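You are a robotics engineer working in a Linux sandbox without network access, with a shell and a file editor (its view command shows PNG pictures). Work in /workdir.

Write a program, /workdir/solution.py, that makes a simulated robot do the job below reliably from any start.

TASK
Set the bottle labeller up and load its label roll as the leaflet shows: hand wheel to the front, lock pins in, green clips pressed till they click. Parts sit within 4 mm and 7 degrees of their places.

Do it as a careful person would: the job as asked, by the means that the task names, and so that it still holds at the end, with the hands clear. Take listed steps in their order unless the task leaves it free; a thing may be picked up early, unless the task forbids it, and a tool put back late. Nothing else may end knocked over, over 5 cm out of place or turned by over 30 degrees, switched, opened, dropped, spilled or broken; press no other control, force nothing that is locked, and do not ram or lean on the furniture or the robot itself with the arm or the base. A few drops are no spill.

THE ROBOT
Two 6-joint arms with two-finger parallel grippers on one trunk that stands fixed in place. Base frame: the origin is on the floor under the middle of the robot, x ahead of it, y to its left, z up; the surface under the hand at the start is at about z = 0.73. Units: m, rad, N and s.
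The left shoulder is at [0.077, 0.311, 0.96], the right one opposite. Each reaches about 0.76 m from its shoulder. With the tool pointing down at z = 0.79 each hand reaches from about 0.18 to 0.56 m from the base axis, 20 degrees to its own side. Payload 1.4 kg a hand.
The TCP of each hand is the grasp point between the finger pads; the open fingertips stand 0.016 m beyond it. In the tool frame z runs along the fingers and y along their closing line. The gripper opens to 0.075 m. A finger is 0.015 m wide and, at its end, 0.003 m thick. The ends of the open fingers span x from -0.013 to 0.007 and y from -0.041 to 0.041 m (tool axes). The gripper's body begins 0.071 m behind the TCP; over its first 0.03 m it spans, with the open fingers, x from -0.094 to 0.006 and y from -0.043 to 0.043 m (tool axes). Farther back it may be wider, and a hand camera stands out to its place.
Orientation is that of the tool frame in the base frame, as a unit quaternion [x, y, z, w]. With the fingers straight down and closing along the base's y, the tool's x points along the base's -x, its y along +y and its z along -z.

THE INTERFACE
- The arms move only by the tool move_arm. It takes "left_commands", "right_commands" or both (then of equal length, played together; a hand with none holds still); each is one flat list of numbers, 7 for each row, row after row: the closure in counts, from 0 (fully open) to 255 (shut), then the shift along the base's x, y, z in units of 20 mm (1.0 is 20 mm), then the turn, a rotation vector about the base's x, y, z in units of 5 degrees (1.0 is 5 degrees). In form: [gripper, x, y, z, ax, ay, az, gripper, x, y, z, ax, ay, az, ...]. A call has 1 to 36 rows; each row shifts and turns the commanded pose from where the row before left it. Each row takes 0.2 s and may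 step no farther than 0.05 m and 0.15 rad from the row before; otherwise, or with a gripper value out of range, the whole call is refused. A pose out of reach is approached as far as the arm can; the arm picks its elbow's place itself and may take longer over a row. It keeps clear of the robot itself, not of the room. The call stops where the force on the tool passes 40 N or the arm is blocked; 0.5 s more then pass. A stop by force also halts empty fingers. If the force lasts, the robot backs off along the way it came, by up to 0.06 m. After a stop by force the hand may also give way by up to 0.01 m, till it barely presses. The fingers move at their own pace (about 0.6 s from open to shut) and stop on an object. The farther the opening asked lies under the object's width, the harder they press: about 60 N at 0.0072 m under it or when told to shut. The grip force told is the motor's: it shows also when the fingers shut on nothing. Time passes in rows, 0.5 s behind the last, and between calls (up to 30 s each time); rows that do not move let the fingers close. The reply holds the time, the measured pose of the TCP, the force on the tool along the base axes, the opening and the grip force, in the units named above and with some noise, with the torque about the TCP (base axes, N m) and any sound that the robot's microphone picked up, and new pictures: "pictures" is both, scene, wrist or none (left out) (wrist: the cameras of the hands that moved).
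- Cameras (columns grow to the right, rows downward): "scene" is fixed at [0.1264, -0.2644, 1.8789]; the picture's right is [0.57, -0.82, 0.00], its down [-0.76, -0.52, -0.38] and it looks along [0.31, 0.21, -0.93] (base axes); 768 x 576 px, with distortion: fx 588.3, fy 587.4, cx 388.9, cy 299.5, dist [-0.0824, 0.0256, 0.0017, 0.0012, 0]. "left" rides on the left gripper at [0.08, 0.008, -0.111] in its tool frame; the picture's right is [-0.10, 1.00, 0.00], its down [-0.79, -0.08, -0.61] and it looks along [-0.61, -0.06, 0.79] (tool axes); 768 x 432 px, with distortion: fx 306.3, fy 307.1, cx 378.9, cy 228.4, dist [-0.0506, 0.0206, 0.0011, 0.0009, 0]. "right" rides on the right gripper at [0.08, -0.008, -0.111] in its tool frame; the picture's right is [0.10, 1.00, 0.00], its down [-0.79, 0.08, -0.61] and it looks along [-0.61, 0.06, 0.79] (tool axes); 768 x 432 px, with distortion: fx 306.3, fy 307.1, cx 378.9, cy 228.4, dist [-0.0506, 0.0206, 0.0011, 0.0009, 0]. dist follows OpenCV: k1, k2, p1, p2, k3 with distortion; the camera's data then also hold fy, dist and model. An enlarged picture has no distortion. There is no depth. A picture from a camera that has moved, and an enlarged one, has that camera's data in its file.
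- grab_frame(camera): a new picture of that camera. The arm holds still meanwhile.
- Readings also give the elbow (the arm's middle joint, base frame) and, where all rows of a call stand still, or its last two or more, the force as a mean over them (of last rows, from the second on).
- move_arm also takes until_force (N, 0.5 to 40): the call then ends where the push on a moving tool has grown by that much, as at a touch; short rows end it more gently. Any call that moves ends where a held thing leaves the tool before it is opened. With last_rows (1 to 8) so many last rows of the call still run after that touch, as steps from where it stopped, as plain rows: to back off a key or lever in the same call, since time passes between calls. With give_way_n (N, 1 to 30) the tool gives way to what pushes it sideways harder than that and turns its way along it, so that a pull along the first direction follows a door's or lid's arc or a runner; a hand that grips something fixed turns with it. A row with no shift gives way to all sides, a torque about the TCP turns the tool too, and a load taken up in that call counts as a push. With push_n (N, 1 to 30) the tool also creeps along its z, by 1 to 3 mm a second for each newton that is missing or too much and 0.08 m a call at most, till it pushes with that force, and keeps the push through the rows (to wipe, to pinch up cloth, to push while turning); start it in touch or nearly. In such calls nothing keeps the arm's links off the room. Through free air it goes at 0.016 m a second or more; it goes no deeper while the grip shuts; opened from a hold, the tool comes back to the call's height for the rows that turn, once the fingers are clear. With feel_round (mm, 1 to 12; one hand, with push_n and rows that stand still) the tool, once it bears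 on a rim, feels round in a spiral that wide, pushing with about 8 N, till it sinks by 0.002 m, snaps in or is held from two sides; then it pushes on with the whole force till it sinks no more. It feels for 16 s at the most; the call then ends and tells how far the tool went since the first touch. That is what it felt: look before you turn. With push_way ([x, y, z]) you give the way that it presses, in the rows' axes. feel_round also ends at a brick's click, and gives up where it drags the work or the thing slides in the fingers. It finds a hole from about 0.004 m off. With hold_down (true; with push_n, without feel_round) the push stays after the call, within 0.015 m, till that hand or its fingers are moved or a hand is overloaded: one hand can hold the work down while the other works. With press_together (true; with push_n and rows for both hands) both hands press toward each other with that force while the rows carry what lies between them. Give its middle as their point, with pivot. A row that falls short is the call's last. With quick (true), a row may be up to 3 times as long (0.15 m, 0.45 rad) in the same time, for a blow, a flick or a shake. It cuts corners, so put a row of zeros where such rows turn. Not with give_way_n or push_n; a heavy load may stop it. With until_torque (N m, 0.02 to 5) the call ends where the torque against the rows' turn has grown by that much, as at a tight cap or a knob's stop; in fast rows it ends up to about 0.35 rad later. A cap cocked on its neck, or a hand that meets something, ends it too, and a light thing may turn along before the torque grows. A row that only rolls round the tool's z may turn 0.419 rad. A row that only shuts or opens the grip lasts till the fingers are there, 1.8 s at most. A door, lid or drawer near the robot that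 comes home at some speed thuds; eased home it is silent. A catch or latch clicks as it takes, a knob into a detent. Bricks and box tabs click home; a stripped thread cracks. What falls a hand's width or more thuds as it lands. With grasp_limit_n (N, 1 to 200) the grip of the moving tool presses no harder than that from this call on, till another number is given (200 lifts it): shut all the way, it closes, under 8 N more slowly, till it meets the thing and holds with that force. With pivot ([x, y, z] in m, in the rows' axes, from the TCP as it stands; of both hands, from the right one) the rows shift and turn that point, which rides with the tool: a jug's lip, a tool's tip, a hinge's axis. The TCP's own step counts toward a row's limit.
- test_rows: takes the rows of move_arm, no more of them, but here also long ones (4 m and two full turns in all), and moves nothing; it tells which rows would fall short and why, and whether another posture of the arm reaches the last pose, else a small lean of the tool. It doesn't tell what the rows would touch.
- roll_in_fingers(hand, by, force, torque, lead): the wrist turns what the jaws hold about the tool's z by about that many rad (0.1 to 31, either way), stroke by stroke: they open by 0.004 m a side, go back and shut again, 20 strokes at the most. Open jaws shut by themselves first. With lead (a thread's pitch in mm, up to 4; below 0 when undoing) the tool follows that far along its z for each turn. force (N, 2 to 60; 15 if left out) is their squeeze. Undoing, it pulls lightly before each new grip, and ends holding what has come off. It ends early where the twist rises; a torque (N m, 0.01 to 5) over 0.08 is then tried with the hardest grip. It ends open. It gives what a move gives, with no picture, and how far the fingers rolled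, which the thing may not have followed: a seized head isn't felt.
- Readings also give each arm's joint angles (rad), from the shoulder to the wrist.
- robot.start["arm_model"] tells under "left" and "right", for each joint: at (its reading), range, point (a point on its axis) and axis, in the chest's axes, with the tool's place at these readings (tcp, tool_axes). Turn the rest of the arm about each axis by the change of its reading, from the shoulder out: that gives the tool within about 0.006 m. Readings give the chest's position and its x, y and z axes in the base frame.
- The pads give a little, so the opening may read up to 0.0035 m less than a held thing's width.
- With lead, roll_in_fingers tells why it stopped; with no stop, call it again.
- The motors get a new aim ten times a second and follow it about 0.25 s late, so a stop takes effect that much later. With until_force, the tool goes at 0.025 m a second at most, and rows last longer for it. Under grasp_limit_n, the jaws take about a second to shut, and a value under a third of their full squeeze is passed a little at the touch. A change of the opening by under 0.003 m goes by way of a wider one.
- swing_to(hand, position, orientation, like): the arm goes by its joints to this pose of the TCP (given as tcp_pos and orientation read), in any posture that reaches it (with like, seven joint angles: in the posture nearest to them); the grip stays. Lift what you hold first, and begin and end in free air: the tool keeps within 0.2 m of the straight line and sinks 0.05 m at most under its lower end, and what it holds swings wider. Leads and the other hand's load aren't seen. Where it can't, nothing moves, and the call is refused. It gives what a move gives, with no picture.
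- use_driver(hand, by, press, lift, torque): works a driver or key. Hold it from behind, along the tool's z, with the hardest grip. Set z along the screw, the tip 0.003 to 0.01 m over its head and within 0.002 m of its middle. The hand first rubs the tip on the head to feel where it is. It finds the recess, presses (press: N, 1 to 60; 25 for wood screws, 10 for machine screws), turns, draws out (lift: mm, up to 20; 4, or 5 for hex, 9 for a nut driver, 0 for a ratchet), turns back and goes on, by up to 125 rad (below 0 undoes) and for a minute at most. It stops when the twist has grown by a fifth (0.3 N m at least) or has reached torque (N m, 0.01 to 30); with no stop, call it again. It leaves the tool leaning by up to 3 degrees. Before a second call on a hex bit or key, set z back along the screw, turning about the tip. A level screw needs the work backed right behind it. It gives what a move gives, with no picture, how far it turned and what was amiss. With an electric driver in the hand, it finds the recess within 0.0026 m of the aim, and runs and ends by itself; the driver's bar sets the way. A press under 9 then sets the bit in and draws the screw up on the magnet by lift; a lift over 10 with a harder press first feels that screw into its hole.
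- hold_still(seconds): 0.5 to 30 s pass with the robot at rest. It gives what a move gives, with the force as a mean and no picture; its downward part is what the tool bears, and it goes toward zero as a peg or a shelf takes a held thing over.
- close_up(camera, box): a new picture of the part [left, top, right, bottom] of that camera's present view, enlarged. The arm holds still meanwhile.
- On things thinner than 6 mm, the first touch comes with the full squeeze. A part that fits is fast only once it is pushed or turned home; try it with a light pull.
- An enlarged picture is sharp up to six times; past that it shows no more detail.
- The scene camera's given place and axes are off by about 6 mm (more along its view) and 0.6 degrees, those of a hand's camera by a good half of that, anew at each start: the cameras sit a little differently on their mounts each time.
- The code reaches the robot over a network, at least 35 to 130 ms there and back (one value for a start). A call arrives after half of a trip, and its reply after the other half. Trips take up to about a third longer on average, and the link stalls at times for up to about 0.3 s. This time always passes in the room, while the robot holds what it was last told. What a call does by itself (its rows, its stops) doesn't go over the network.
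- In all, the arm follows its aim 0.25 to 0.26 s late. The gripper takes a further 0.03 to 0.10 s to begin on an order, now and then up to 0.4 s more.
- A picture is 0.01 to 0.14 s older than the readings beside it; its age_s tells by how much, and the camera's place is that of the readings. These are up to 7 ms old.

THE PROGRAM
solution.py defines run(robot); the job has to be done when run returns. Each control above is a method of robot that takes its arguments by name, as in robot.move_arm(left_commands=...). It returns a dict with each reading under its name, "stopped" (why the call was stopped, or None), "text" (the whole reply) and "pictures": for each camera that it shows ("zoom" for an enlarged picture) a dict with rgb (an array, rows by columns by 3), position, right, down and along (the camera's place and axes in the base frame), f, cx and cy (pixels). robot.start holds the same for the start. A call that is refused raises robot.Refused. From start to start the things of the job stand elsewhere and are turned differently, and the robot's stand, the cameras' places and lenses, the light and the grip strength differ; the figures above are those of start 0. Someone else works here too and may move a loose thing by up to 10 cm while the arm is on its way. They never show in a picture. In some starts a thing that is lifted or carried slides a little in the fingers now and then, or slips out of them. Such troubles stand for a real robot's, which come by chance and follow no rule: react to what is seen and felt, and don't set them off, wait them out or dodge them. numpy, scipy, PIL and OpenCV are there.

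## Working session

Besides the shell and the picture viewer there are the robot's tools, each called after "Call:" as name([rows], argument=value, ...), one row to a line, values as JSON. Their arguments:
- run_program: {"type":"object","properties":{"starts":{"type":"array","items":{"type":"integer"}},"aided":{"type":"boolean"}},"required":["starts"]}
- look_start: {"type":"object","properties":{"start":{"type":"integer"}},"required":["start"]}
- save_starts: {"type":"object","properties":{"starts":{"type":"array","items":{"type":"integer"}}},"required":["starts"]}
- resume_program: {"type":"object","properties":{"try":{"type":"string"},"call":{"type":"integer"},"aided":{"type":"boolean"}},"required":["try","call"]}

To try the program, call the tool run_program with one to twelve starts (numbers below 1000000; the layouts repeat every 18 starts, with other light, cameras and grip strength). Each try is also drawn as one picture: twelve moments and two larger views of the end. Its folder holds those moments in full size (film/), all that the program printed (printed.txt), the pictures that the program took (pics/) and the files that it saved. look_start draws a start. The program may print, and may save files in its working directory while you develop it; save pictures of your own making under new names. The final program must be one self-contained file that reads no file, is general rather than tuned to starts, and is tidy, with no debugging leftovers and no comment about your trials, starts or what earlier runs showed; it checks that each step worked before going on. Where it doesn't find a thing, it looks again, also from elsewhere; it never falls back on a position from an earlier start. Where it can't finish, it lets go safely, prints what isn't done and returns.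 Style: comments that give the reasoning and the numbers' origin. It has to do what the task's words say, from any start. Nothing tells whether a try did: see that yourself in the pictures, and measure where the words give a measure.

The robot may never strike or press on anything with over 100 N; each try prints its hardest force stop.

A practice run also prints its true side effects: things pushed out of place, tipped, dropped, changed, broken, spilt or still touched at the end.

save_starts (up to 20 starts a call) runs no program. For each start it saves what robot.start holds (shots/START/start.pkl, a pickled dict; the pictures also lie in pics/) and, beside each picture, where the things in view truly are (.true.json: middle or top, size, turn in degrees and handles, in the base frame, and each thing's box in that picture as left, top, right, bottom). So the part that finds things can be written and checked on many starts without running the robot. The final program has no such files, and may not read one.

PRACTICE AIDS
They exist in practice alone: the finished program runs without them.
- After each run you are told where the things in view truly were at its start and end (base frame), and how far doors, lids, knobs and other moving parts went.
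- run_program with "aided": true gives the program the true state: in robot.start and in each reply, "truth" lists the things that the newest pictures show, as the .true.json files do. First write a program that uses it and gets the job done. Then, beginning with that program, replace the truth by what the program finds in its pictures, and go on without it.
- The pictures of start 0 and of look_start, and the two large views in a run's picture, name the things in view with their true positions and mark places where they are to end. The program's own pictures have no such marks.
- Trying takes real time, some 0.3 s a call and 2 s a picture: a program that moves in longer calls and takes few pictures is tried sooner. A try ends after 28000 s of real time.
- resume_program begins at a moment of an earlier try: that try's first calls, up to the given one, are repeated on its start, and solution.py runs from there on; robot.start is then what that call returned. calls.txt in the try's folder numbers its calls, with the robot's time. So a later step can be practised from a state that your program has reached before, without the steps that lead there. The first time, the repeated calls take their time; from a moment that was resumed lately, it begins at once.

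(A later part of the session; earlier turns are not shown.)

```bash
cd /workdir; cat src/80_work.py
```

```text
# ---------------------------------------------------------------------------------------------
# Taking a part and fitting it
# ---------------------------------------------------------------------------------------------

def tolerance(tool, point, shift_mm, turn_deg, axes):
    """The pose errors at the tool that keep a point, which rides with it, within these bounds."""
    carry = np.eye(6)
    carry[:3, 3:] = skew(point - tool[:3, 3])
    return carry @ spread(shift_mm, turn_deg, axes) @ carry.T


def sight(hand, thing, doubt, neighbours=False):
    """Look at a lying part and correct its pose. What is no longer there is struck off and looked for."""
    bench = hand.bench
    view = hand.view(box_of(thing.shape, thing.T))
    hand.find_fingers(view)
    if hand.bearings(view, bench.landmarks()):
        bench.follow_boards(view)
    elif not hand.bearings(view, [thing]):
        doubt = doubt + hand.drift.at(hand.q)[1]
    there = bench.inspect(view, thing, doubt)
    snap(view, [thing], bench)
    if not there:
        bench.lose(thing)
    for other in list(bench.things) if neighbours else ():
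        if other is not thing and not other.fitted and np.linalg.norm(other.T[:3, 3] - thing.T[:3, 3]) < 0.12:
            if bench.inspect(view, other, spread(3, 2), least=0.5, seen=0.7) == 0:
                bench.lose(other)
                hand.find_parts(view, [other.kind])
    if not there:
        hand.find_parts(view, [thing.kind])
        raise Mishap('the %s is not where it was' % thing.kind.name)


def take(hand, thing, seat):
    """Pick the part up with a grip that suits the seat."""
    kind = thing.kind

    def choose():
        cost, T, grip = plan(hand, thing, seat)
        if not np.isfinite(cost):
            raise Mishap('the %s lies so that it can\'t be taken for its place' % kind.name)
        note('plan', cost, np.arctan2(grip[0, 2], -grip[2, 2]) / DEG)
        thing.T = T
        return grip

    def over(height):
        tool = thing.T @ grip @ inv(hand.fingers)
        return shifted(tool, height * retreat(tool))

    def close_in(height, bounds):
        hand.glide(over(height))
        done = hand.settle(hand.posture(over(height), hand.q)[0],
                           tolerance(over(height), apply(over(height), PAD), bounds, 1, thing.T[:3, :3]))
        note('close in', done, difference(hand.tool(), over(height)) / np.repeat([MM, DEG], 3))
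        miss = np.linalg.norm(apply(hand.tool(), PAD) - apply(over(height), PAD))
        if miss > 7 * MM:
            raise Mishap('the fingers did not get round the %s' % kind.name)
        return miss

    grip = choose()
    hand.closure = 255 * max(1 - (kind.width + 2 * kind.clearance) / hand.SPAN, 0)
    hand.travel(over(LOOKOUT))
    sight(hand, thing, spread(6, 4), neighbours=True)
    for _ in range(3):
        grip = choose()
        hand.travel(over(HOVER))
        sight(hand, thing, spread(2.5, 2))
        if np.linalg.norm(difference(hand.tool(), over(HOVER)) * Chain.LEVER) < 0.02:
            break
    else:
        raise Mishap('the %s looks different each time' % kind.name)
    hand.bench.misses.append(thing.T @ grip)        # unless it succeeds
    close_in(HOVER, (3, 1.2, 6))
    if close_in(0, (1.8, 1.2, 1.2)) > 2.3 * MM:
        # A finger may have landed on a holder beside the part. Less open, it slips in between.
        hand.open_to(kind.width + 2 * MM)
        close_in(0, (1.8, 2, 1.2))
    hold = inv(hand.tool()) @ thing.T
    hand.open_to(0, 4)
    note('gap', hand.gap / MM, hand.reply[hand.side + '_gripper_force'])
    if not -4 * MM < hand.gap - kind.width < 2 * MM:
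        hand.open_to(kind.width + 2 * kind.clearance)
        raise Mishap('the fingers missed the %s' % kind.name)
    hand.bench.misses.pop()
    # The pads square the part up and centre it; along them it stays as it was.
    slip = difference(inv(hand.fingers) @ hold @ grip, np.eye(4)) * (1, 0, 1, 0, 1, 0)
    hand.held, hand.hold, hand.grip = thing, hand.fingers @ twist(slip, np.zeros(3)) @ inv(grip), grip
    hand.unladen, hand.taken_at = hand.sag.copy(), hand.tool()
    hand.glide(shifted(hand.tool(), kind.lift * EZ))
    hand.back_off(35 * MM)
    view = hand.view(box_of(thing.shape, hand.tool() @ hand.hold))
    hand.find_held(view, spread(2, (3, 1.5, 3)))
    snap(view, [thing.at(view.camera @ inv(hand.mount) @ hand.hold)], hand.bench)


def put_back(hand):
    """Lay a part down where it was taken. If it can't be guided there by sight, let it go just above."""
    thing = hand.held
    try:
        Fitting(hand, resting_place(thing.kind, thing.T)).run()
    except Mishap:
        if hand.held:
            hand.travel(shifted(hand.taken_at, (thing.kind.lift + 20 * MM) * EZ))
            hand.glide(shifted(hand.taken_at, 6 * MM * EZ))
            hand.let_go()


class Fitting:
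    """The moves that bring a held part into its seat."""

    def __init__(self, hand, seat):
        self.hand, self.seat, self.thing = hand, seat, hand.held
        self.axes = seat.goal[:3, :3]
        self.downward = abs(seat.way[2]) > 0.9
        self.snaps = hand.snaps

    def tool(self, stage):
        """The tool's pose that holds the part at this stage."""
        hand, T = self.hand, self.seat.at(*stage)
        return upright(self.thing.kind, T, T @ hand.grip @ inv(hand.fingers) @ hand.hold) @ inv(hand.hold)

    def posture(self, stage):
        return self.hand.posture(self.tool(stage), self.hand.q)[0]

    def nose(self):
        """The middle of the part's leading end."""
        return apply(self.hand.tool() @ self.hand.hold, self.thing.shape.half * (self.axes.T @ self.seat.way))

    def offset(self):
        """From the goal to the part, in the goal's axes."""
        T = self.hand.tool() @ self.hand.hold
        return np.kron(np.eye(2), self.axes.T) @ difference(T, upright(self.thing.kind, self.seat.goal, T))

    def short(self):
        return -self.offset()[:3] @ self.axes.T @ self.seat.way / MM

    def report(self, what):
        note(what, self.offset() / np.repeat([MM, DEG], 3))

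    def look(self, doubt):
        """At the held part, and at what it is to go to."""
        hand, thing, bench = self.hand, self.thing, self.hand.bench
        view = hand.view(np.vstack([box_of(thing.shape, T) for T in (hand.tool() @ hand.hold, self.seat.at(*self.seat.mouth))]))
        hand.find_held(view, doubt)
        hand.bearings(view, bench.labeller() if self.seat.final else bench.landmarks())
        snap(view, [thing.at(view.camera @ inv(hand.mount) @ hand.hold)], hand.bench)
        check(hand, hand.tool() @ hand.hold, thing.kind)

    def line_up(self):
        """Come to rest just before the mouth. If the way is down, then on the arc along which the shoulder
        alone swings the part in."""
        hand, seat = self.hand, self.seat
        for turn in range(4):
            self.look(spread(2.5, 3) if turn == 0 else spread(0.7, 0.7))
            if self.downward:
                swing = np.eye(6)[1] / -hand.J[2, 1]
                bounds = tolerance(hand.tool(), self.nose(), (0.7, 0.8, 0.8), (1, 1.5, 0.45), self.axes)
                bounds += np.outer(hand.J @ swing, hand.J @ swing) * (2 * MM) ** 2
                target = self.posture(seat.mouth) - 5 * MM * swing
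            else:
                bounds = tolerance(hand.tool(), self.nose(), (2.5, 1.2, 1.2), (3, 1.2, 1), self.axes)
                target = self.posture((seat.mouth[0] + 5, 0, 0))
            miss = hand.J @ (target - hand.q)
            self.report('line up')
            if miss @ np.linalg.solve(bounds, miss) < (2 if seat.final else 12):
                break
            hand.settle(target, bounds)

    def engage(self):
        """Only the shoulder moves, in small steps, so that the other joints stay as they were set."""
        hand = self.hand
        aim = hand.q + hand.sag
        aim[1] += hand.BAND[1]
        for _ in range(10):
            if self.short() < self.seat.mouth[0] - 2.5 or (aim - hand.q - hand.sag)[1] > hand.BAND[1] + 0.025:
                break
            aim[1] += 0.007
            hand.play([aim])
        self.report('engaged')

    def shove(self, stage, force, rows=4, drag=np.zeros(3)):
        hand = self.hand
        end = self.posture(stage)
        rows = max(int(np.linalg.norm(hand.J[:3] @ (end - hand.q)) / (3 * MM)), rows)
        hand.shove(np.linspace(hand.q, end, rows), force * self.seat.way + drag, self.nose())
        self.report('shoved %.0f %.0f %.0f %.1f' % (*stage, force))

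    def advance(self, stage):
        """Go on in short shoves, so that the force stays low if the part is blocked. Did it get there?"""
        stuck, step = 0, 8
        for _ in range(12):
            before = self.short()
            if before < stage[0] + 1 or stuck == 2:
                break
            self.shove((max(before - step, stage[0]), *stage[1:]), 1.5 + 1.5 * stuck)
            stuck = stuck + 1 if before - self.short() < 2 else 0
            step = 8 if stuck or self.downward else 25
        return self.short() < stage[0] + self.seat.slack

    def slide(self, behind, tip):
        """Sideways under a light push, so that the part drops in where it can. Friction holds the soft wrist
        back by 5 mm for each newton, so what is missing is made up for by more drag."""
        level, drag = self.short(), np.zeros(3)
        side = np.sign(behind * MM - self.offset()[0])
        for _ in range(3):
            self.shove((max(level - 2, 0), behind, tip), 0.5, 8, drag)
            miss = (np.array([behind, 0, 0]) - self.offset()[:3] / MM) * (1, 1, 0)
            if side * miss[0] < 2 or self.short() < level - 2.5:
                break
            drag += self.axes @ miss / 5

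    def push(self):
        seat = self.seat
        _, behind, tip = seat.mouth
        if seat.stroke:
            self.advance((seat.stroke[0], behind, tip))
            self.slide(seat.stroke[1], tip)
        for side in (-1, 1, 0):
            if self.advance((0, 0, 0)) or not seat.sweep * side:
                break
            self.slide(seat.sweep * side, 0)
        if seat.final and self.short() < seat.slack + 1.5:
            # The links give by 2 mm before the readings show it, so push on a little.
            self.shove((max(self.short() - 3, -2), 0, 0), 4 if seat.kind is CLIP else 2)
        self.hand.relax()

    def seated(self):
        self.look(spread(1.5, 3))
        self.report('seen')
        aside = np.linalg.norm(np.cross(self.offset()[:3] / MM, self.axes.T @ self.seat.way))
        return aside < (10 if not self.seat.final else 6.5 if self.seat.kind is CLIP else 4.5) and self.short() < self.seat.slack + 1.5

    def withdraw(self):
        self.hand.glide(shifted(self.hand.tool(), min(self.short() - self.seat.clear[0], 0) * MM * self.seat.way))

    def attempt(self):
        """Bring the part in, or else back out again."""
        hand, seated = self.hand, False
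        hand.glide(self.tool(self.seat.clear))
        try:
            self.line_up()
            if self.downward:
                self.engage()
            self.push()
            seated = self.seated()
        finally:
            if hand.held and not seated:
                self.withdraw()
        return seated

    def run(self):
        hand, seat, thing = self.hand, self.seat, self.thing
        hand.travel(self.tool((seat.clear[0] + 15, *seat.clear[1:])))
        self.look(spread(3.5, 3))
        if not any(self.attempt() for _ in range(5)):
            raise Mishap('the %s does not go in' % thing.kind.name)
        hand.let_go()
        thing.T, thing.fitted = seat.goal, seat.final
        sight(hand, thing, spread(3, 3))
        note('FINAL', seat.name, difference(thing.T, upright(thing.kind, seat.goal, thing.T)) / np.repeat([MM, DEG], 3))
        if seat.final:
            thing.fitted = seat.holds(thing) and (seat.kind is not CLIP or self.click())
            if not thing.fitted:
                raise Mishap('the %s did not stay in its place' % thing.kind.name)
            thing.T = seat.goal

    def click(self):
        """The fingers that hold a clip meet the plate before it snaps, so it is pressed afterwards."""
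        for _ in range(3):
            if self.hand.snaps == self.snaps:
                press(self.hand, self.thing)
        # Until it has snapped it stands a millimetre proud.
        return self.seat.holds(self.thing) and (self.hand.snaps > self.snaps or (self.thing.T - self.seat.goal)[2, 3] < 0.5 * MM)


def press(hand, thing):
    """Press a part home from above with the shut fingertips, till it snaps."""
    axes, snaps = hand.bench.base.T[:3, :3], hand.snaps
    R = axes @ rot(-EY * 25 * DEG) @ DOWN
    tip = apply(hand.fingers, (6 * MM, 0, 16 * MM))
    top = apply(thing.T, (0, 0, thing.shape.middle[2] + thing.shape.half[2]))

    def over(height):
        return pose(top + height * EZ - R @ tip, R)

    hand.closure = 255
    hand.glide(over(22 * MM))
    hand.bearings(hand.view(box_of(thing.shape, thing.T)), hand.bench.labeller())
    hand.glide(over(5 * MM))
    hand.settle(hand.posture(over(5 * MM), hand.q)[0], tolerance(over(0), top, (1.2, 3, 2), 3, axes))
    for force in (1.5, 4, 8, 14):
        hand.shove(np.linspace(hand.q, hand.posture(over(-1 * MM), hand.q)[0], 4), -force * EZ, top, shake=0)
        note('press', force, hand.reply[hand.side + '_force'], (apply(hand.tool(), tip) - top) / MM)
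        if hand.snaps > snaps:
            break
    hand.play(np.linspace(hand.aim, hand.q + hand.sag, 4))
    hand.glide(over(30 * MM))
    sight(hand, thing, spread(2.5, 3))
    note('PRESSED', hand.snaps > snaps, thing.T[:3, 3] / MM)
```

```bash
cd /workdir; cat src/90_job.py; cat src/70_plan.py
```

```text
# ---------------------------------------------------------------------------------------------
# The job
# ---------------------------------------------------------------------------------------------

class Job:
    # Places to look at the table from: x, y toward the hand's own side, and the lean in degrees. The
    # first is also where a hand waits. The later ones see behind what hides things from the first two.
    LOOKOUTS = ((0.27, 0.4, 19), (0.27, 0.14, 19), (0.3, 0.28, 3), (0.42, 0.42, 12), (0.4, 0.16, 15), (0.38, 0.02, 15),
                (0.3, 0.58, 15))
    TRIES = 10       # for each step

    def __init__(self, robot):
        self.bench = Bench()
        self.hands = [Hand(robot, side, self.bench) for side in ('right', 'left')]
        self.busy = None        # the hand that is not at its waiting place

    def go(self, hand, lookout):
        x, y, lean = lookout
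        hand.travel(pose((x, y if hand.side == 'left' else -y, TABLE + 0.23), rot(-EY * lean * DEG) @ DOWN))

    def use(self, hand):
        """Only one hand works at a time."""
        if self.busy not in (None, hand):
            self.go(self.busy, self.LOOKOUTS[0])
        self.busy = hand

    def views(self, hands):
        """From one lookout after the other."""
        for lookouts in (self.LOOKOUTS[:2], self.LOOKOUTS[2:]):
            for hand in hands:
                self.use(hand)
                hand.closure = 0
                for lookout in lookouts:
                    self.go(hand, lookout)
                    yield hand, hand.view()

    def find_labeller(self):
        """Each hand's camera is off by some degrees. The labeller stands level on the table, at the place
        for which those errors are the likeliest."""
        shape, sightings = base_shape(), []
        rests = [pose(rotation=rot(EZ * yaw * DEG)) for yaw in range(-24, 25, 6)]
        for hand, view in self.views(self.hands):
            seen = view.locate(shape, rests, grid((0.35, 0.7), (-0.3, 0.3), 0.012), spread((12, 12, 20), 4), blur=7)
            if seen is not None:
                sightings.append((hand, hand.q, hand.T, inv(seen) @ hand.T))
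            if len(sightings) >= 4:
                break
        if len(sightings) < 2:
            raise Mishap('the labeller was not found')

        def base(place):
            return pose((*place[:2], TABLE), rot(EZ * place[2]))

        def errors(place):
            return np.concatenate([np.linalg.solve(np.linalg.cholesky(hand.drift.at(q)[1]), difference(base(place) @ tool, read))
                                   for hand, q, read, tool in sightings])

        self.bench.base = Body(shape, base(least_squares(errors, (0.5, 0, 0)).x))
        note('BASE', self.bench.base.T[:3, 3] / MM, rotvec(self.bench.base.T[:3, :3]) / DEG)
        for hand, q, read, tool in sightings:
            hand.drift.add(q, difference(self.bench.base.T @ tool, read), spread(1.5, 0.3))

    def search(self, kinds):
        """Look round until the boards and all parts of these kinds are found."""
        bench = self.bench
        for hand, view in self.views(sorted(self.hands, key=lambda hand: hand is not self.busy)):
            if hand.bearings(view, bench.landmarks()):
                bench.find_boards(view)
                hand.find_parts(view, kinds)
            if len(bench.boards) == len(BOARDS) and not set(kinds) & set(bench.missing()):
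                break

    def loose(self, kind):
        return [thing for thing in self.bench.things if thing.kind is kind and not thing.fitted]

    def choose(self, seat, things):
        """The hand and the part for which the step is the easiest, and its cost."""
        best = np.inf, None, None
        for hand in sorted(self.hands, key=lambda hand: abs(hand.chain.point[0, 1] - seat.goal[1, 3])):
            for thing in things:
                # The hand looks and reaches in from the front, so the part in front goes first.
                extra = 20 * (thing.T[0, 3] - min(other.T[0, 3] for other in things)) + 0.5 * (hand is not self.busy)
                cost = plan(hand, thing, seat, best[0] - extra)[0] + extra
                best = min(best, (cost, hand, thing), key=lambda way: way[0])
        return best

    def detour(self, seat, thing):
        """A free place where a part can be laid down turned, to be taken anew."""
        kind, ways = thing.kind, []
        for spot in self.bench.free_spots(thing):
            places = [resting_place(kind, shifted(kind.rest(up, yaw), spot))
                      for up in kind.lays for yaw in range(0, 30 if up is kind.axis else 360, 30)]
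            places = [place for place in places if self.bench.has_room(thing, place.goal)]
            ways += zip(detours(self.hands, thing, seat, places), places) if places else []
            if any(cost < 4 * DETOUR for cost, _ in ways):
                break
        for cost, place in sorted(ways, key=lambda way: way[0])[:5]:
            first, hand, _ = self.choose(place, [thing])
            if np.isfinite(cost + first):
                return cost, hand, thing, place
        return np.inf, None, None, None

    def route(self, seat):
        """Which hand takes which part where. A part for which no grip suits its seat makes a detour."""
        things = self.loose(seat.kind)
        way = *self.choose(seat, things), seat
        if way[0] > 3 * DETOUR:
            way = min(way, *(self.detour(seat, thing) for thing in things), key=lambda way: way[0])
        note('route', seat.name, way[0], way[1] and way[1].side, way[3] and way[3].name)
        if not np.isfinite(way[0]):
            for thing in things:        # it may have been seen wrongly, so it is looked for again
                self.bench.lose(thing)
            raise Mishap('the %s lies so that no hand can take it' % seat.kind.name)
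        return way[1:]

    def recover(self):
        """Get clear of whatever the hand is at, and lay back what it holds."""
        hand = self.busy
        if hand.T[2, 3] < TABLE + 0.15:
            hand.back_off(30 * MM)
        if hand.held:
            put_back(hand)

    def attempt(self, name, step):
        """Try a step until it says that it is done, and set things right after each mishap."""
        troubled = False
        for _ in range(self.TRIES):
            try:
                if troubled:
                    self.recover()
                troubled = False
                if step():
                    return True
            except Mishap as mishap:
                print('%s: %s' % (name, mishap))
                note('MISHAP', name, mishap)
                checkpoint('m_' + name, self)
                troubled = True
        return False

    def survey(self):
        for hand in self.hands:
            self.busy = hand
            self.go(hand, self.LOOKOUTS[0])
        self.find_labeller()
        self.search(KINDS)
        return True

    def fill(self, seat):
        if not self.loose(seat.kind):
            self.search([seat.kind])
        if not self.loose(seat.kind):
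            raise Mishap('the %s was not found' % seat.kind.name)
        hand, thing, place = self.route(seat)
        self.use(hand)
        take(hand, thing, place)
        checkpoint('t_' + seat.name, self)
        Fitting(hand, place).run()
        return place is seat

    def leave(self):
        if self.busy.held:
            self.recover()
        self.go(self.busy, self.LOOKOUTS[0])
        return True

    def run(self):
        if self.attempt('looking round', self.survey):
            checkpoint('survey', self)
            self.assemble(0)
        else:
            print('Nothing is done.')
        self.attempt('leaving', self.leave)

    def assemble(self, first):
        steps = seats(self.bench.base.T)
        for k, seat in enumerate(steps[first:], first):
            if not self.attempt(seat.name, lambda: self.fill(seat)):
                print('Not done: %s.' % ', '.join(step.name for step in steps[k:]))
                break
            checkpoint('p_' + seat.name, self)


def run(robot):
    Job(robot).run()
# ---------------------------------------------------------------------------------------------
# Choosing a grip that suits both where a part lies and where it goes
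# ---------------------------------------------------------------------------------------------

HOVER = 28 * MM         # above a grip, the fingertips are clear of what they are to take
LOOKOUT = 70 * MM       # from here a part and its surroundings are in view
DETOUR = 6              # the cost of laying a part down and taking it anew


class Seat:
    """Where a part goes, and how it gets there. A stage of the way is how far the part is short of its
    goal (mm), how far behind it (mm), and how far its front is tipped up (degrees)."""

    def __init__(self, name, kind, goal, way, clear, mouth, lean=28, stroke=None, sweep=0, slack=2, final=True):
        self.name, self.kind, self.goal, self.way = name, kind, goal, way
        self.clear = (clear, *mouth[1:])        # from here on, nothing can touch
        self.mouth = mouth                      # here the fit gets tight
        self.lean = lean                        # degrees that the hand had best lean forward
        self.stroke = stroke                    # at this depth it is drawn to so far behind its goal
        self.sweep = sweep                      # mm that it is slid back and forth if it doesn't go in
        self.slack = slack                      # mm that it may be short of its goal when let go
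        self.final = final                      # it is in the labeller

    def at(self, short, behind=0, tip=0):
        return shifted(self.goal @ pose(behind * MM * EX, rot(tip * DEG * EY)), -short * MM * self.way)

    def holds(self, thing):
        """Is the part within 3.5 mm and 6 degrees of its place? The inner disc may wait for the roll."""
        offset = difference(thing.T, upright(self.kind, self.goal, thing.T))
        if self.kind is DISC:
            offset[:3] -= np.clip(offset[:3] @ self.way, -self.slack * MM, 0) * self.way
        return bool(np.linalg.norm(offset[:3]) < 3.5 * MM and np.linalg.norm(offset[3:]) < 6 * DEG)


def alikes(kind, T):
    """The poses in which a part looks the same as in this one."""
    turns = [np.eye(3)] if kind.axis is None else [rot(kind.axis * a * DEG) for a in range(0, 360, 12)]
    if kind.axis is not None and abs(T[2, :3] @ kind.axis) < 0.9:
        spoke = EZ if kind.axis is EX else EX
        up = unit(T[2, :3] - (T[2, :3] @ kind.axis) * kind.axis)
        turns = [rot(kind.axis * np.arctan2(np.cross(spoke, up) @ kind.axis, spoke @ up)) @ R for R in turns]
    if kind.reversible:
        turns += [R @ rot(EZ * np.pi) for R in turns]
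    return np.array([T @ pose(rotation=R) for R in turns])


def cramp(bench, tools, gap, without):
    """The cost of the lack of room at these poses of the fingers."""
    spare = bench.spare(tools, gap, without) / MM if len(tools) else np.zeros(0)
    return np.where(spare < -2.5, np.inf, 0.05 * np.maximum(3 - spare, 0) ** 2)


def strain(hand, tools, gap, away, without):
    """The cost of being at these poses of the fingers and of backing away from them; infinite if it can't be."""
    cost = np.zeros(len(tools))
    for share in (0, 1, 0.4, 0.12, 0.25) if np.any(away) else (0,):
        poses = tools.copy()
        poses[:, :3, 3] += share * away
        open_ = np.isfinite(cost)
        cost[open_] += cramp(hand.bench, poses[open_], gap, without)
        open_ = np.isfinite(cost)
        if open_.any():
            ideal, _ = hand.chain.inverse(poses[open_])
            error = hand.drift.at(np.median(ideal, axis=0))[0]
            read = poses[open_] @ inv(hand.fingers)
            read[:, :3, :3], read[:, :3, 3] = rot(-error[3:]) @ read[:, :3, :3], read[:, :3, 3] - error[:3]
            q, room = hand.chain.inverse(read, ideal)
            elbow = np.minimum(q[:, 2], ideal[:, 2] + 0.15)
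            cost[open_] += np.where(room < 0.1, np.inf, 8 * np.maximum(0.3 - room, 0)
                                    + 15 * np.maximum(Chain.EASY - elbow, 0) ** 2)
    return cost


@lru_cache(maxsize=None)
def grips(kind):
    """Poses of the fingers in a part's frame, and a cost for each."""
    rows = []
    for rank, hold in enumerate(kind.holds):
        for lean in range(0, 71, 5):
            R = rot(-EY * lean * DEG) @ DOWN
            rows.append((pose(hold - R @ PAD, R), 0.4 * rank))
    # A part that has fallen over is taken from any side, with the fingertips as deep as the floor allows.
    points = hand_points(round(kind.width / MM) + 1)[0]
    for face, facing, lean in product(kind.faces, (0, np.pi), range(0, 360, 5)):
        R = rot(EZ * facing) @ rot(-EY * lean * DEG) @ DOWN
        tip = face.mean(1) + np.clip(R[:, 2] / 0.35, -1, 1) * (np.ptp(face, axis=1) - TIP_WIDTH * np.abs(R[:, 0])) / 2
        T = pose(tip - R @ TIP, R)
        if kind.shape.distance(apply(T, points)).min() > 0:
            rows.append((T, 3))
    return [np.array(column) for column in zip(*rows)]


def slant(tools):
    """The cost of taking something with the fingers in these poses. Best is a level closing line; a hand that
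    leans more than 60 degrees comes too low with its camera."""
    return np.where((np.abs(tools[..., 2, 1]) > 0.65) | (tools[..., 2, 2] > -0.49), np.inf, (tools[..., 2, 1] / 0.3) ** 2)


def taking(hand, thing, tools):
    kind = thing.kind
    cost = strain(hand, tools, kind.width + 2 * kind.clearance, LOOKOUT * retreat(tools), [thing])
    cost[np.isfinite(cost)] += cramp(hand.bench, tools[np.isfinite(cost)], kind.width, [thing])
    for miss in hand.bench.misses:      # within 4 mm and 8 degrees of a grip that failed
        cost += 2 * (np.abs((tools - miss)[:, :3] / (0.14, 0.14, 0.14, 4 * MM)).max((1, 2)) < 1)
    return cost


def leaning(seat, holds):
    """The cost of the lean that the hand has at the seat with these grips."""
    tools = seat.goal @ holds
    lean = np.arctan2(-tools[:, 2, 0], -tools[:, 2, 2]) / DEG
    if seat.final:
        return np.where((0 <= lean.round()) & (lean < 76) & (holds[:, 1, 1] > 0), ((lean - seat.lean) / 15) ** 2, np.inf)
    return slant(tools) + ((lean - seat.lean) / 30) ** 2


def seating(hand, thing, seat, holds):
    gap, back = thing.kind.width + 4 * MM, -(seat.clear[0] - seat.mouth[0] + 10) * MM * seat.way
    return (0.5 * strain(hand, seat.at(3) @ holds, gap, 0, [thing])
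            + strain(hand, seat.at(*seat.mouth) @ holds, gap, back, [thing]))


def plan(hand, thing, seat, limit=np.inf):
    """The best grip for taking the thing and bringing it into the seat: its cost, the thing's pose as the
    hand is to take it, and the fingers' pose in that."""
    (holds, cost), poses = grips(thing.kind), alikes(thing.kind, thing.T)
    tools = poses[:, None] @ holds
    cost = cost + leaning(seat, holds) + slant(tools)
    priced, best = np.zeros(len(holds), bool), (np.inf, None, None)
    while cost.min() < min(best[0], limit):         # the most promising ones first
        pose_at, hold_at = np.unravel_index(np.argsort(cost, axis=None)[:16], cost.shape)
        new = np.unique(hold_at[~priced[hold_at]])
        if len(new):
            cost[:, new] += seating(hand, thing, seat, holds[new])
            priced[new] = True
            continue
        total = cost[pose_at, hold_at] + taking(hand, thing, tools[pose_at, hold_at])
        cost[pose_at, hold_at], k = np.inf, total.argmin()
        if total[k] < best[0]:
            best = total[k], poses[pose_at[k]], holds[hold_at[k]]
    return best


def detours(hands, thing, seat, places):
    """For each place, the cost of bringing the thing there and on into the seat, directly or by one more place."""
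    holds, extra = grips(thing.kind)
    tools = np.array([alikes(thing.kind, T)[:, None] @ holds for T in (thing.T, *(place.goal for place in places))])
    tried, suited = slant(tools) < 0.01, np.isfinite(leaning(seat, holds))
    tried[0] = np.isfinite(slant(tools[0]))
    onward, between = [], []
    for hand in hands:
        there, finish = np.full(tried.shape, np.inf), leaning(seat, holds)
        there[tried] = slant(tools[tried]) + taking(hand, thing, tools[tried])
        finish[suited] += seating(hand, thing, seat, holds[suited])
        taken = there.min(1) + extra                # by pose and grip
        onward.append((taken[1:] + finish).min(1))
        between.append((taken[:, None] + there[1:, 0]).min(2) + DETOUR)
    onward, between = np.min(onward, axis=0), np.min(between, axis=0)
    return between[0] + np.minimum(onward, (between[1:] + onward).min(1))


def resting_place(kind, T):
    """A seat that is only a place to lay a part down."""
    return Seat('place for the ' + kind.name, kind, T, -EZ, kind.lift / MM + 12, (kind.lift / MM - 6, 0, 0), 15,
                slack=13, final=False)


def seats(base):
    """The leaflet's steps 2 to 9, in its order."""
    def seat(name, kind, place, way, *stages, **options):
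        return Seat(name, kind, base @ pose(np.array(place) * MM), base[:3, :3] @ way, *stages, **options)

    def in_notch(notch, above):
        return 0, SOCKET_Y + notch[0], PLATE_TOP - notch[2] + above

    def on_shaft(name, kind, y, x, **options):
        depth = x + kind.shape.half[0] / MM - SHAFT_END
        return seat(name, kind, (x, y, SHAFT_Z), EX, depth + 10, (depth - 2, 0, 0), **options)

    # The peel plate has 1 mm of play between the side plates, and a clip has 0.5 mm on one. So they go in
    # tipped and too far back, and are drawn forward until they drop. The side plates rock by 4 mm,
    # which a stroke has to outdo. The fingers meet the wall before the inner disc does: the roll pushes it on.
    left, right = SHAFTS
    sides = (('rear', SOCKET_X), ('front', -SOCKET_X))
    return [
        *(seat(side + ' side plate', PLATE, (x, SOCKET_Y, DECK + 27.5), -EZ, 22, (13.3, 0, 0), sweep=6)
          for side, x in sides),
        seat('black roller', BLACK_ROLLER, in_notch(BLACK_NOTCH, AXLE), -EZ, 36, (18.5, 0.3, -1.5), sweep=10),
        seat('orange roller', ORANGE_ROLLER, in_notch(ORANGE_NOTCH, AXLE), -EZ, 42, (18.5, 0.3, -1.5), sweep=10),
        seat('peel plate', PEEL, in_notch(PEEL_NOTCH, -PEEL_EAR), -EZ, 42, (27, 4, -5), 25, stroke=(6, -7), sweep=9),
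        *(seat(side + ' clip', CLIP, (x, SOCKET_Y + KEY_NOTCH[0], PLATE_TOP + 1.5), -EZ, 17,
               (6, 3 * np.sign(x), 6 * np.sign(x)), stroke=(6, -5 * np.sign(x)), sweep=5, slack=2.5)
          for side, x in sides),
        on_shaft('inner disc', DISC, left, WALL - 4, lean=40, slack=12),
        on_shaft('label roll', ROLL, left, WALL - 28),
        on_shaft('spool', SPOOL, right, WALL - 28),
        on_shaft('outer disc', DISC, left, WALL - 52),
        *(seat(side + ' lock pin', PIN, (PIN_X, y, SHAFT_Z + SHAFT_RADIUS + 4.3), -EZ, 35, (24.5, 0, 0), sweep=7, slack=12)
          for side, y in (('left', left), ('right', right)))]
```

```bash
cd /workdir; cat src/60_hand.py; cat src/55_bench.py
```

```text
# ---------------------------------------------------------------------------------------------
# Hands: where the tool truly is, what its camera sees, and where it may go
# ---------------------------------------------------------------------------------------------

def retreat(tools):
    """The way up from a grip: it slants back with the hand, which spares reach."""
    return unit(EZ - tools[..., :3, 2])


class Drift:
    """How the tool's true pose differs from the read one: a Gaussian process over the postures."""
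    REACH = np.array([0.6, 0.5, 0.5, 0.6, 0.6, 1.5])        # rad over which the error changes

    def __init__(self, chain):
        self.chain = chain
        self.postures, self.errors, self.noises = [], [], []

    def _kernel(self, a, b):
        def factors(postures):
            # A shift of the whole arm, a shift in the tool's frame, and turns about the joints' axes.
            T, J = self.chain.forward(postures)
            F = np.zeros((len(T), 6, 12))
            F[:, :3, :3], F[:, :3, 3:6] = 8 * MM * np.eye(3), 3 * MM * T[:, :3, :3]
            F[:, 3:, 6:] = J[:, 3:] * np.array([1, 1, 1, 2, 2.5, 5]) * DEG
            return F.reshape(-1, 12)
        apart = (((np.array(a)[:, None] - np.array(b)) / self.REACH) ** 2).sum(2)
        return (factors(a) @ factors(b).T + np.kron(np.exp(-0.5 * apart), spread(5, 1.2))
                + np.kron(np.exp(-20 * apart), spread(0.7, 0.2)))

    def add(self, q, error, noise):
        self.postures, self.errors, self.noises = (old[-39:] + [new] for old, new in zip(
            (self.postures, self.errors, self.noises), (q, error, noise)))
        # Load and play change the error between visits, so the newest look counts the most.
        stale = [noise + min(age, 6) * spread(0.4, 0.1) for age, noise in enumerate(self.noises[::-1])][::-1]
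        self.inverse = np.linalg.inv(self._kernel(self.postures, self.postures) + block_diag(*stale))

    def at(self, q):
        """The error and its covariance."""
        prior = self._kernel([q], [q])
        if not self.postures:
            return np.zeros(6), prior
        link = self._kernel([q], self.postures)
        gain = link @ self.inverse
        return gain @ np.ravel(self.errors), prior - gain @ link.T


class Hand(Arm):
    """Its pose is reckoned from its camera; the fingers and what they hold are measured in the pictures."""

    def __init__(self, robot, side, bench):
        super().__init__(robot, side)
        self.bench = bench
        self.mount = inv(self.T) @ Picture(robot.start['pictures'][side]).given
        self.drift = Drift(self.chain)
        self.fingers = np.eye(4)                # in the tool's frame
        self.fingers_known = False
        self.held = None
        self.hold, self.grip = None, None       # the part in the tool's frame; the fingers as meant in the part's
        self.unladen, self.taken_at = None, None

    def play(self, aims):
        done = super().play(aims)
        if self.held and self.gap < max(self.held.kind.width - 8 * MM, 1.5 * MM):
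            thing, self.held = self.held, None
            self.bench.lose(thing)
            raise Mishap('the %s slipped out of the fingers' % thing.kind.name)
        return done

    def tool(self, q=None):
        q = self.q if q is None else q
        return moved(self.chain.forward(q)[0], self.drift.at(q)[0])

    def posture(self, tool, seed=None):
        """The reading at which the tool truly has this pose, and its room within the joint limits."""
        q, room = self.chain.inverse(tool, seed)
        for _ in range(2):
            q, room = self.chain.inverse(moved(tool, -self.drift.at(q)[0]), q)
        return q, room

    def view(self, zoom=None):
        """A picture, and an enlarged one of the middle of these points."""
        wide = Picture(self.call('grab_frame', camera=self.side)['pictures'][self.side])
        camera, pictures = self.tool() @ self.mount, [wide]
        if zoom is not None:
            pixels = wide.project(apply(inv(camera), zoom))
            half = wide.size / 2 * np.clip(np.max((np.ptp(pixels, axis=0) + 70) / wide.size), 0.2, 0.6)
            middle = np.clip((pixels.min(0) + pixels.max(0)) / 2, half, wide.size - half)
            box = np.r_[middle - half, middle + half].astype(int).tolist()
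            pictures.append(Picture(self.call('close_up', camera=self.side, box=box)['pictures']['zoom']))
        riders = [Body(finger_shape(self.gap / MM), inv(self.mount) @ self.fingers, 1 * MM)]
        if self.held:
            riders.append(Body(self.held.shape, inv(self.mount) @ self.hold, 2 * MM))
        return View(pictures, camera, riders)

    def find_fingers(self, view):
        """The camera sits a few mm off its given place, which the open fingers in its picture reveal."""
        alone = View(view.pictures, self.mount)
        doubt = spread(1, 0.1) if self.fingers_known else spread(4, 0.35)
        motion, _, share, _ = alone.fit([Body(view.riders[0].shape, self.fingers)], doubt, pivot=self.mount[:3, 3])
        note('fingers', share, apply(motion @ self.fingers, (0, 0, 0)) / MM)
        if share > 0.5:
            self.fingers, self.fingers_known = motion @ self.fingers, True
            view.riders[0].T = inv(self.mount) @ self.fingers

    def bearings(self, view, landmarks):
        """Fit the landmarks to learn where the camera truly is."""
        others = self.bench.bodies([*landmarks, self.held])
        tool = self.tool()
        doubt = 2 * self.drift.at(self.q)[1] + spread(1.5, 0.4)
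        motion, covariance, share, count = view.fit(landmarks, doubt, others, tool[:3, 3])
        note('bearings', share, count, difference(inv(motion) @ tool, tool) / np.repeat([MM, DEG], 3))
        if share < 0.58 or count < 60:
            return False
        self.drift.add(self.q, difference(inv(motion) @ tool, self.T), covariance + spread(0.05, 0.02))
        view.camera = self.tool() @ self.mount
        return True

    def find_held(self, view, doubt):
        """Fit what the fingers hold; the doubt is in its own axes. If that matches poorly, it may have slid far."""
        tool = view.camera @ inv(self.mount)
        alone = View(view.pictures, self.mount, view.riders[:1])
        others = [Body(body.shape, inv(tool) @ body.T, 1.5 * MM) for body in self.bench.bodies([self.held])]
        B = np.kron(np.eye(2), self.hold[:3, :3])
        best = 0, self.hold
        for hold, covariance, edge in ((self.hold, B @ doubt @ B.T, 0),
                                       (self.fingers @ inv(self.grip), spread((6, 1.5, 6), (3, 12, 3)), 0.08)):
            if best[0] < 0.78:
                motion, _, share, count = alone.fit([Body(self.held.shape, hold)], covariance, others, apply(self.fingers, PAD))
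                note('held', share, count, B.T @ difference(motion @ hold, self.hold) / np.repeat([MM, DEG], 3))
                best = max(best, (share - edge, motion @ hold), key=lambda row: row[0])
        if best[0] < 0.45:
            snap(view, [self.held.at(tool @ self.hold)], self.bench)
            raise Mishap('the %s is not seen in the fingers' % self.held.kind.name)
        self.hold = best[1]
        view.riders[1].T = inv(self.mount) @ self.hold

    def find_parts(self, view, kinds):
        """Look for the missing parts of these kinds, and check each find in an enlarged picture."""
        bench = self.bench
        for kind in (kind for kind in bench.missing() if kind in kinds):
            for thing in (Thing(kind, T) for T in bench.candidates(view, kind)):
                if kind not in bench.missing() or bench.overlaps(thing) or view.seen(thing, bench.bodies()) < 0.45:
                    continue
                close = self.view(box_of(kind.shape, thing.T))
                match = bench.inspect(close, thing, spread((4, 4, 2.5), 3), least=0.7)
                tinted = [close.tint(thing, bench.bodies(), colour) > share for colour, share in kind.tints.items()]
                # If the edges match very well, one of a part's colours will do: the others may face away.
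                if match and (all(tinted) or match > 0.88 and any(tinted)) and not bench.overlaps(thing):
                    note('FOUND', kind.name, thing.T[:3, 3] / MM, is_true(thing))
                    bench.things.append(thing)

    def let_go(self):
        thing, self.held, self.sag = self.held, None, self.unladen
        self.closure = 255 * max(1 - (thing.kind.width + 6 * MM) / self.SPAN, 0)
        self.relax(3)
        self.back_off(40 * MM)

    def back_off(self, distance):
        self.glide(shifted(self.tool(), distance * retreat(self.tool())))

    def glide(self, tool, step=6 * MM):
        """In a straight line."""
        start = self.tool()
        way = difference(tool, start)
        count = int(max(np.linalg.norm(way[:3]) / step, np.linalg.norm(way[3:]) / (6 * step))) + 1
        end = self.chain.forward(self.posture(tool, self.q)[0])[0]
        way = difference(end, self.T)
        self.follow(self.chain.inverse([moved(self.T, way * (k + 1) / count) for k in range(count)], self.q)[0])

    def travel(self, tool):
        """By the joints to a pose, over whatever is in the way."""
        target = self.posture(tool)[0]
        if (np.linalg.norm(difference(self.tool(target), tool) * Chain.LEVER) > 0.03
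                or self.bench.spare(tool[None] @ self.fingers, self.gap, [self.held])[0] < -0.015):
            raise Mishap('the %s hand can\'t get to where it should be' % self.side)
        points, needed = hand_points(round(self.gap / MM))
        if self.held:
            load = apply(self.hold, self.held.shape.corners[::3])
            points, needed = np.vstack([points, load]), np.r_[needed, np.full(len(load), 3 * MM)]
        ends = np.array([self.q, target])
        tools = self.chain.forward(ends)[0]
        best = None
        for height in TABLE + np.array([0, 0.1, 0.13, 0.16, 0.19, 0.22]):
            stops = [ends[0], *(self._raised(q, height) for q in ends), ends[1]]
            path = np.vstack([self._stretch(a, b) for a, b in zip(stops, stops[1:])])
            poses = np.array([self.tool(q) for q in path])
            spare = (self.bench.room(points @ poses[:, :3, :3].swapaxes(1, 2) + poses[:, None, :3, 3], [self.held], 0.04)
                     - needed).min(1)
            # Fast moves cut corners by up to 2 cm; near the ends there may be less room than that.
            away = np.min([np.linalg.norm(poses[:, :3, 3] - T[:3, 3], axis=1) for T in tools], axis=0)
            lack = np.max(np.minimum(0.025, 0.5 * away) - spare)
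            if best is None or lack < best[0]:
                best = lack, path
            if lack <= 0:
                break
        self.follow(best[1])

    def _raised(self, q, height):
        """The posture with the tool at least this high, drawn in as far as the elbow needs it."""
        T = self.chain.forward(q)[0]
        inward = unit((self.chain.point[0] - T[:3, 3]) * (1, 1, 0))
        rise = max(height - T[2, 3], 0)
        postures, room = self.chain.inverse([shifted(T, rise * (EZ + k * inward)) for k in np.linspace(0, 1, 6)], q)
        return postures[np.argmax((room > 0) & (postures[:, 2] >= min(q[2], Chain.EASY) - 0.05))]

    def _stretch(self, start, end):
        """Postures on the line between two, a row apart."""
        speed = self.chain.forward(np.linspace(start, end, 5))[1] @ (end - start)
        count = int(np.max(np.linalg.norm(speed.reshape(-1, 2, 3), axis=2) / (0.025, 0.1)) + 0.99)
        return np.linspace(start, end, count + 1)[1:] if count else np.array([end])

# ---------------------------------------------------------------------------------------------
# The bench: what stands where, and what room that leaves a hand
# ---------------------------------------------------------------------------------------------

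TABLE = 0.73
DOWN = np.diag([-1.0, 1, -1])           # the tool pointing down, closing along y
PAD = np.array([-2, 0, 8]) * MM         # the point between the pads that is laid on a part
TIP, TIP_WIDTH = 16 * MM * EZ, 12 * MM


@lru_cache(maxsize=None)
def hand_points(gap):
    """Points on a hand that is open by so many mm, in the tool frame, and the room that each one needs."""
    edges = finger_shape(gap).edges[::4, :3]
    half = gap / 2 + 24
    blocks = [([-72, -half, -60], [7, half, -53]), ([-94, -half, -101], [7, half, -69]),        # slides, body
              ([-50, -45, -200], [50, 45, -101]), ([55, -24, -135], [100, 24, -98])]           # wrist, camera
    grids = [np.stack(np.meshgrid(*np.linspace(a, b, 5).T), -1).reshape(-1, 3) * MM for a, b in blocks]
    points = np.vstack([edges, *grids])
    return points, 1 * MM + 0.06 * np.linalg.norm((points - PAD)[:, ::2], axis=1)


def upright(kind, T, like):
    """A round part's pose, turned about its axis to be as near to another as can be."""
    if kind.axis is None:
        return T
    return pose(T[:3, 3], turn_between(like[:3, :3] @ kind.axis, T[:3, :3] @ kind.axis) @ like[:3, :3])


def box_of(shape, T):
    return apply(T, shape.middle + shape.half * np.array([(x, y, z) for x in (-1, 1) for y in (-1, 1) for z in (-1, 1)]))


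def grid(x, y, step):
    return np.stack(np.meshgrid(np.arange(*x, step), np.arange(*y, step), [TABLE]), -1).reshape(-1, 3)


class Thing(Body):
    def __init__(self, kind, T):
        super().__init__(kind.shape, T, 1.5 * MM)
        self.kind = kind
        self.fitted = False     # it is part of the labeller now


class Bench:
    # Behind the labeller stand a basket and the leaflet; the hands keep out of this space (mm).
    BACK = Shape().block((165, 400), (-150, 220), (0, 110)).block((215, 400), (-600, -150), (0, 110))
    FRONT = 0.235       # from the labeller's middle to the table's edge

    def __init__(self):
        self.base, self.boards, self.things = None, [], []
        self.lost = set()       # the kinds of which a part has gone missing
        self.misses = []        # poses of the fingers at which they failed to take a part

    def lose(self, thing):
        self.things.remove(thing)
        self.lost.add(thing.kind)

    def landmarks(self):
        return [self.base, *self.boards] if self.base else []

    def labeller(self):
        return [self.base, *(thing for thing in self.things if thing.fitted and thing.kind is PLATE)]

    def bodies(self, without=()):
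        return [body for body in (*self.landmarks(), *self.things) if body not in without]

    def obstacles(self, without=()):
        return [*self.bodies(without), Body(self.BACK, self.base.T)] if self.base else []

    def missing(self):
        """The kinds of which not all are found. What stands in holders comes with its board."""
        awaited = [kind for shape, parts in BOARDS if all(board.shape is not shape for board in self.boards) for kind, _ in parts]
        return [kind for kind in KINDS if kind not in awaited and sum(thing.kind is kind for thing in self.things) < kind.count]

    def floor(self, points):
        """The points, set down on the table or on the board that lies there."""
        points = np.array(points) * (1, 1, 0) + TABLE * EZ
        for body in self.landmarks():
            on = (np.abs(apply(inv(body.T), points) - body.shape.middle) < body.shape.half - 3 * MM)[:, :2].all(1)
            points[on, 2] = TABLE + (DECK if body is self.base else BOARD) * MM
        return points

    def room(self, points, without, reach):
        """How far each point is from the table and the things, as far as that is within the reach."""
        flat = points.reshape(-1, 3)
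        x, y, z = np.ascontiguousarray(flat.T)
        room = np.minimum(z - TABLE, reach)
        for body in self.obstacles(without):
            box = box_of(body.shape, body.T)
            low, high = box.min(0) - reach, box.max(0) + reach
            near = np.flatnonzero((z < high[2]) & (low[0] < x) & (x < high[0]) & (low[1] < y) & (y < high[1]))
            if len(near):
                room[near] = np.minimum(room[near], body.shape.distance(apply(inv(body.T), flat[near])))
        return room.reshape(points.shape[:-1])

    def has_room(self, thing, T):
        """Could the part lie like this, a centimetre from other things and from the table's front edge?"""
        points = apply(T, np.vstack([thing.shape.corners, thing.shape.filling])) * (1, 1, 0) + (TABLE + 5 * MM) * EZ
        return apply(inv(self.base.T), points)[:, 0].min() > 0.01 - self.FRONT and self.gaps(points, thing).min() > 0.01

    def gaps(self, points, thing):
        return np.min([body.shape.distance(apply(inv(body.T), points)) for body in self.bodies([thing])], axis=0)

    def free_spots(self, thing):
        """Places on the strip in front of the labeller, the roomiest first."""
        x = -0.1 - np.clip(thing.shape.half.max(), 0.04, 0.06)
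        spots = apply(self.base.T, [(x, y, 0) for y in np.linspace(-0.15, 0.15, 5)])
        return spots[np.argsort(0.1 * np.abs(spots[:, 1]) - self.gaps(spots + 5 * MM * EZ, thing))]

    def spare(self, tools, gap, without=()):
        """For each pose of the fingers, the least room that the hand has beyond what it needs."""
        points, needed = hand_points(round(gap / MM))
        return (self.room(points @ tools[:, :3, :3].swapaxes(1, 2) + tools[:, None, :3, 3], without, 0.017) - needed).min(1)

    def unsunk(self, view, kind, T, slack=0):
        """One view tells distance poorly. What seems sunk into the floor is in truth nearer to the camera."""
        corners, ray = apply(T, kind.shape.corners), view.camera[:3, 3] - T[:3, 3]
        return shifted(T, ray / ray[2] * max(np.max(self.floor(corners)[:, 2] - corners[:, 2]) - slack, 0))

    def inspect(self, view, thing, doubt, least=View.FAIR_SHARE, seen=0.25):
        """Correct a lying part's pose. Returns the share of its edges that match, 0 if that is less than
        `least`, or None if less of it than `seen` is in view."""
        kind, others = thing.kind, self.bodies([thing])
        if view.seen(thing, others) < seen:
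            return None
        if kind is PEEL and thing.T[2, 2] > 0.9:
            # It is seen edge on, which tells little of its height and tilt; but what it stands on fixes them.
            known = spread((50, 50, 0.5), (50, 0.3, 50), thing.T[:3, :3])
            doubt = np.linalg.inv(np.linalg.inv(doubt) + np.linalg.inv(known))
        fits = []
        for turn in [np.eye(4), *(() if thing.fitted else kind.mistakes)]:
            body = thing.at(thing.T @ turn)
            if kind in self.lost or thing.T[2, :3] @ body.T[2, :3] > 0.5:       # only what was lost may be overturned
                motion, _, share, count = view.fit([body], doubt, others)
                fits.append(((share - 0.6 - 0.05 * bool(fits)) * count, motion, share, count, body))
        note('ways', [round(f[0]) for f in fits])
        score, motion, share, count, body = max(fits, key=lambda row: row[0])
        T = upright(kind, motion @ body.T, body.T)
        note('sight', kind.name, share, count, 'score', score, 'seen', view.seen(thing.at(T), others), 'tint',
             *(view.tint(thing.at(T), others, c) for c in (kind.colour or WHITE, WHITE)), T[:3, 3] / MM,
             difference(T, thing.T) / np.repeat([MM, DEG], 3))
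        if share > least:
            thing.T = self.unsunk(view, kind, T, 0.7 * MM)
        return share if share > least else 0

    def find_boards(self, view):
        for shape, parts in BOARDS:
            if all(board.shape is not shape for board in self.boards):
                places = grid(self.base.T[0, 3] + np.array([-0.15, 0.1]), view.camera[1, 3] + np.array([-0.25, 0.25]), 0.008)
                rests = [pose(rotation=self.base.T[:3, :3] @ rot(EZ * yaw * DEG)) for yaw in range(-20, 21, 4)]
                T = view.locate(shape, rests, places, spread((6, 6, 0.5), (0.1, 0.1, 2)), self.bodies(), blur=5)
                if T is not None:
                    self.boards.append(Body(shape, T))
                    self.things += [Thing(kind, T @ pose(np.array(place) * MM)) for kind, place in parts]

    def follow_boards(self, view):
        """The boards lie loose and get nudged, and the parts on them go along."""
        for board in self.boards:
            motion, _, share, count = view.refine([board], spread((1.5, 1.5, 0.01), (0.01, 0.01, 0.4)), self.bodies([board]))
            if share > view.FAIR_SHARE and count > 150:
                for thing in self.things:
                    if board.shape.distance(apply(inv(board.T), [thing.T[:3, 3]])) < 0.045 and not thing.fitted:
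                        thing.T = motion @ thing.T
                board.T = motion @ board.T

    def candidates(self, view, kind):
        """Where in the view a part of this kind may lie, the likeliest poses first."""
        picture, eye = view.pictures[0], view.camera[:3, 3]
        places = self.floor(grid(self.base.T[0, 3] + np.array([-0.25, 0.165]), eye[1] + np.array([-0.24, 0.24]), 0.005))
        middles = places + min(kind.shape.half) * EZ
        likely = view.clear(middles, ())
        if kind.colour:         # within 3 cm, for the middle may be a hole
            away = cv2.distanceTransform((~picture.mask(kind.colour)).astype(np.uint8), cv2.DIST_L2, 3)
            seen = apply(inv(view.camera), middles[likely])
            likely[likely] = away[tuple(picture.project(seen)[:, ::-1].astype(int).T)] < 0.03 * picture.focal[0] / seen[:, 2]
        if not likely.any():
            return []
        # The right colour inside the outline adds about 0.2 to a score.
        least = 0.75 if kind.shape.edges[:, 12].any() else 0.62
        chosen = []
        for score, T in view.seek(kind.shape, kind.rests(), places[likely], spread((4, 4, 2.5), (3, 3, 5)), self.bodies()):
            if score > least and all(np.linalg.norm(difference(T, other) * Chain.LEVER) > 0.03 for other in chosen):
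                chosen.append(T)
        return [self.unsunk(view, kind, T, 1 * MM) for T in chosen[:4]]

    def overlaps(self, thing):
        """Would the part be inside something else?"""
        points = apply(thing.T, thing.shape.filling)
        return any(np.mean(body.shape.distance(apply(inv(body.T), points)) < 0) > 0.25 for body in self.obstacles())
```

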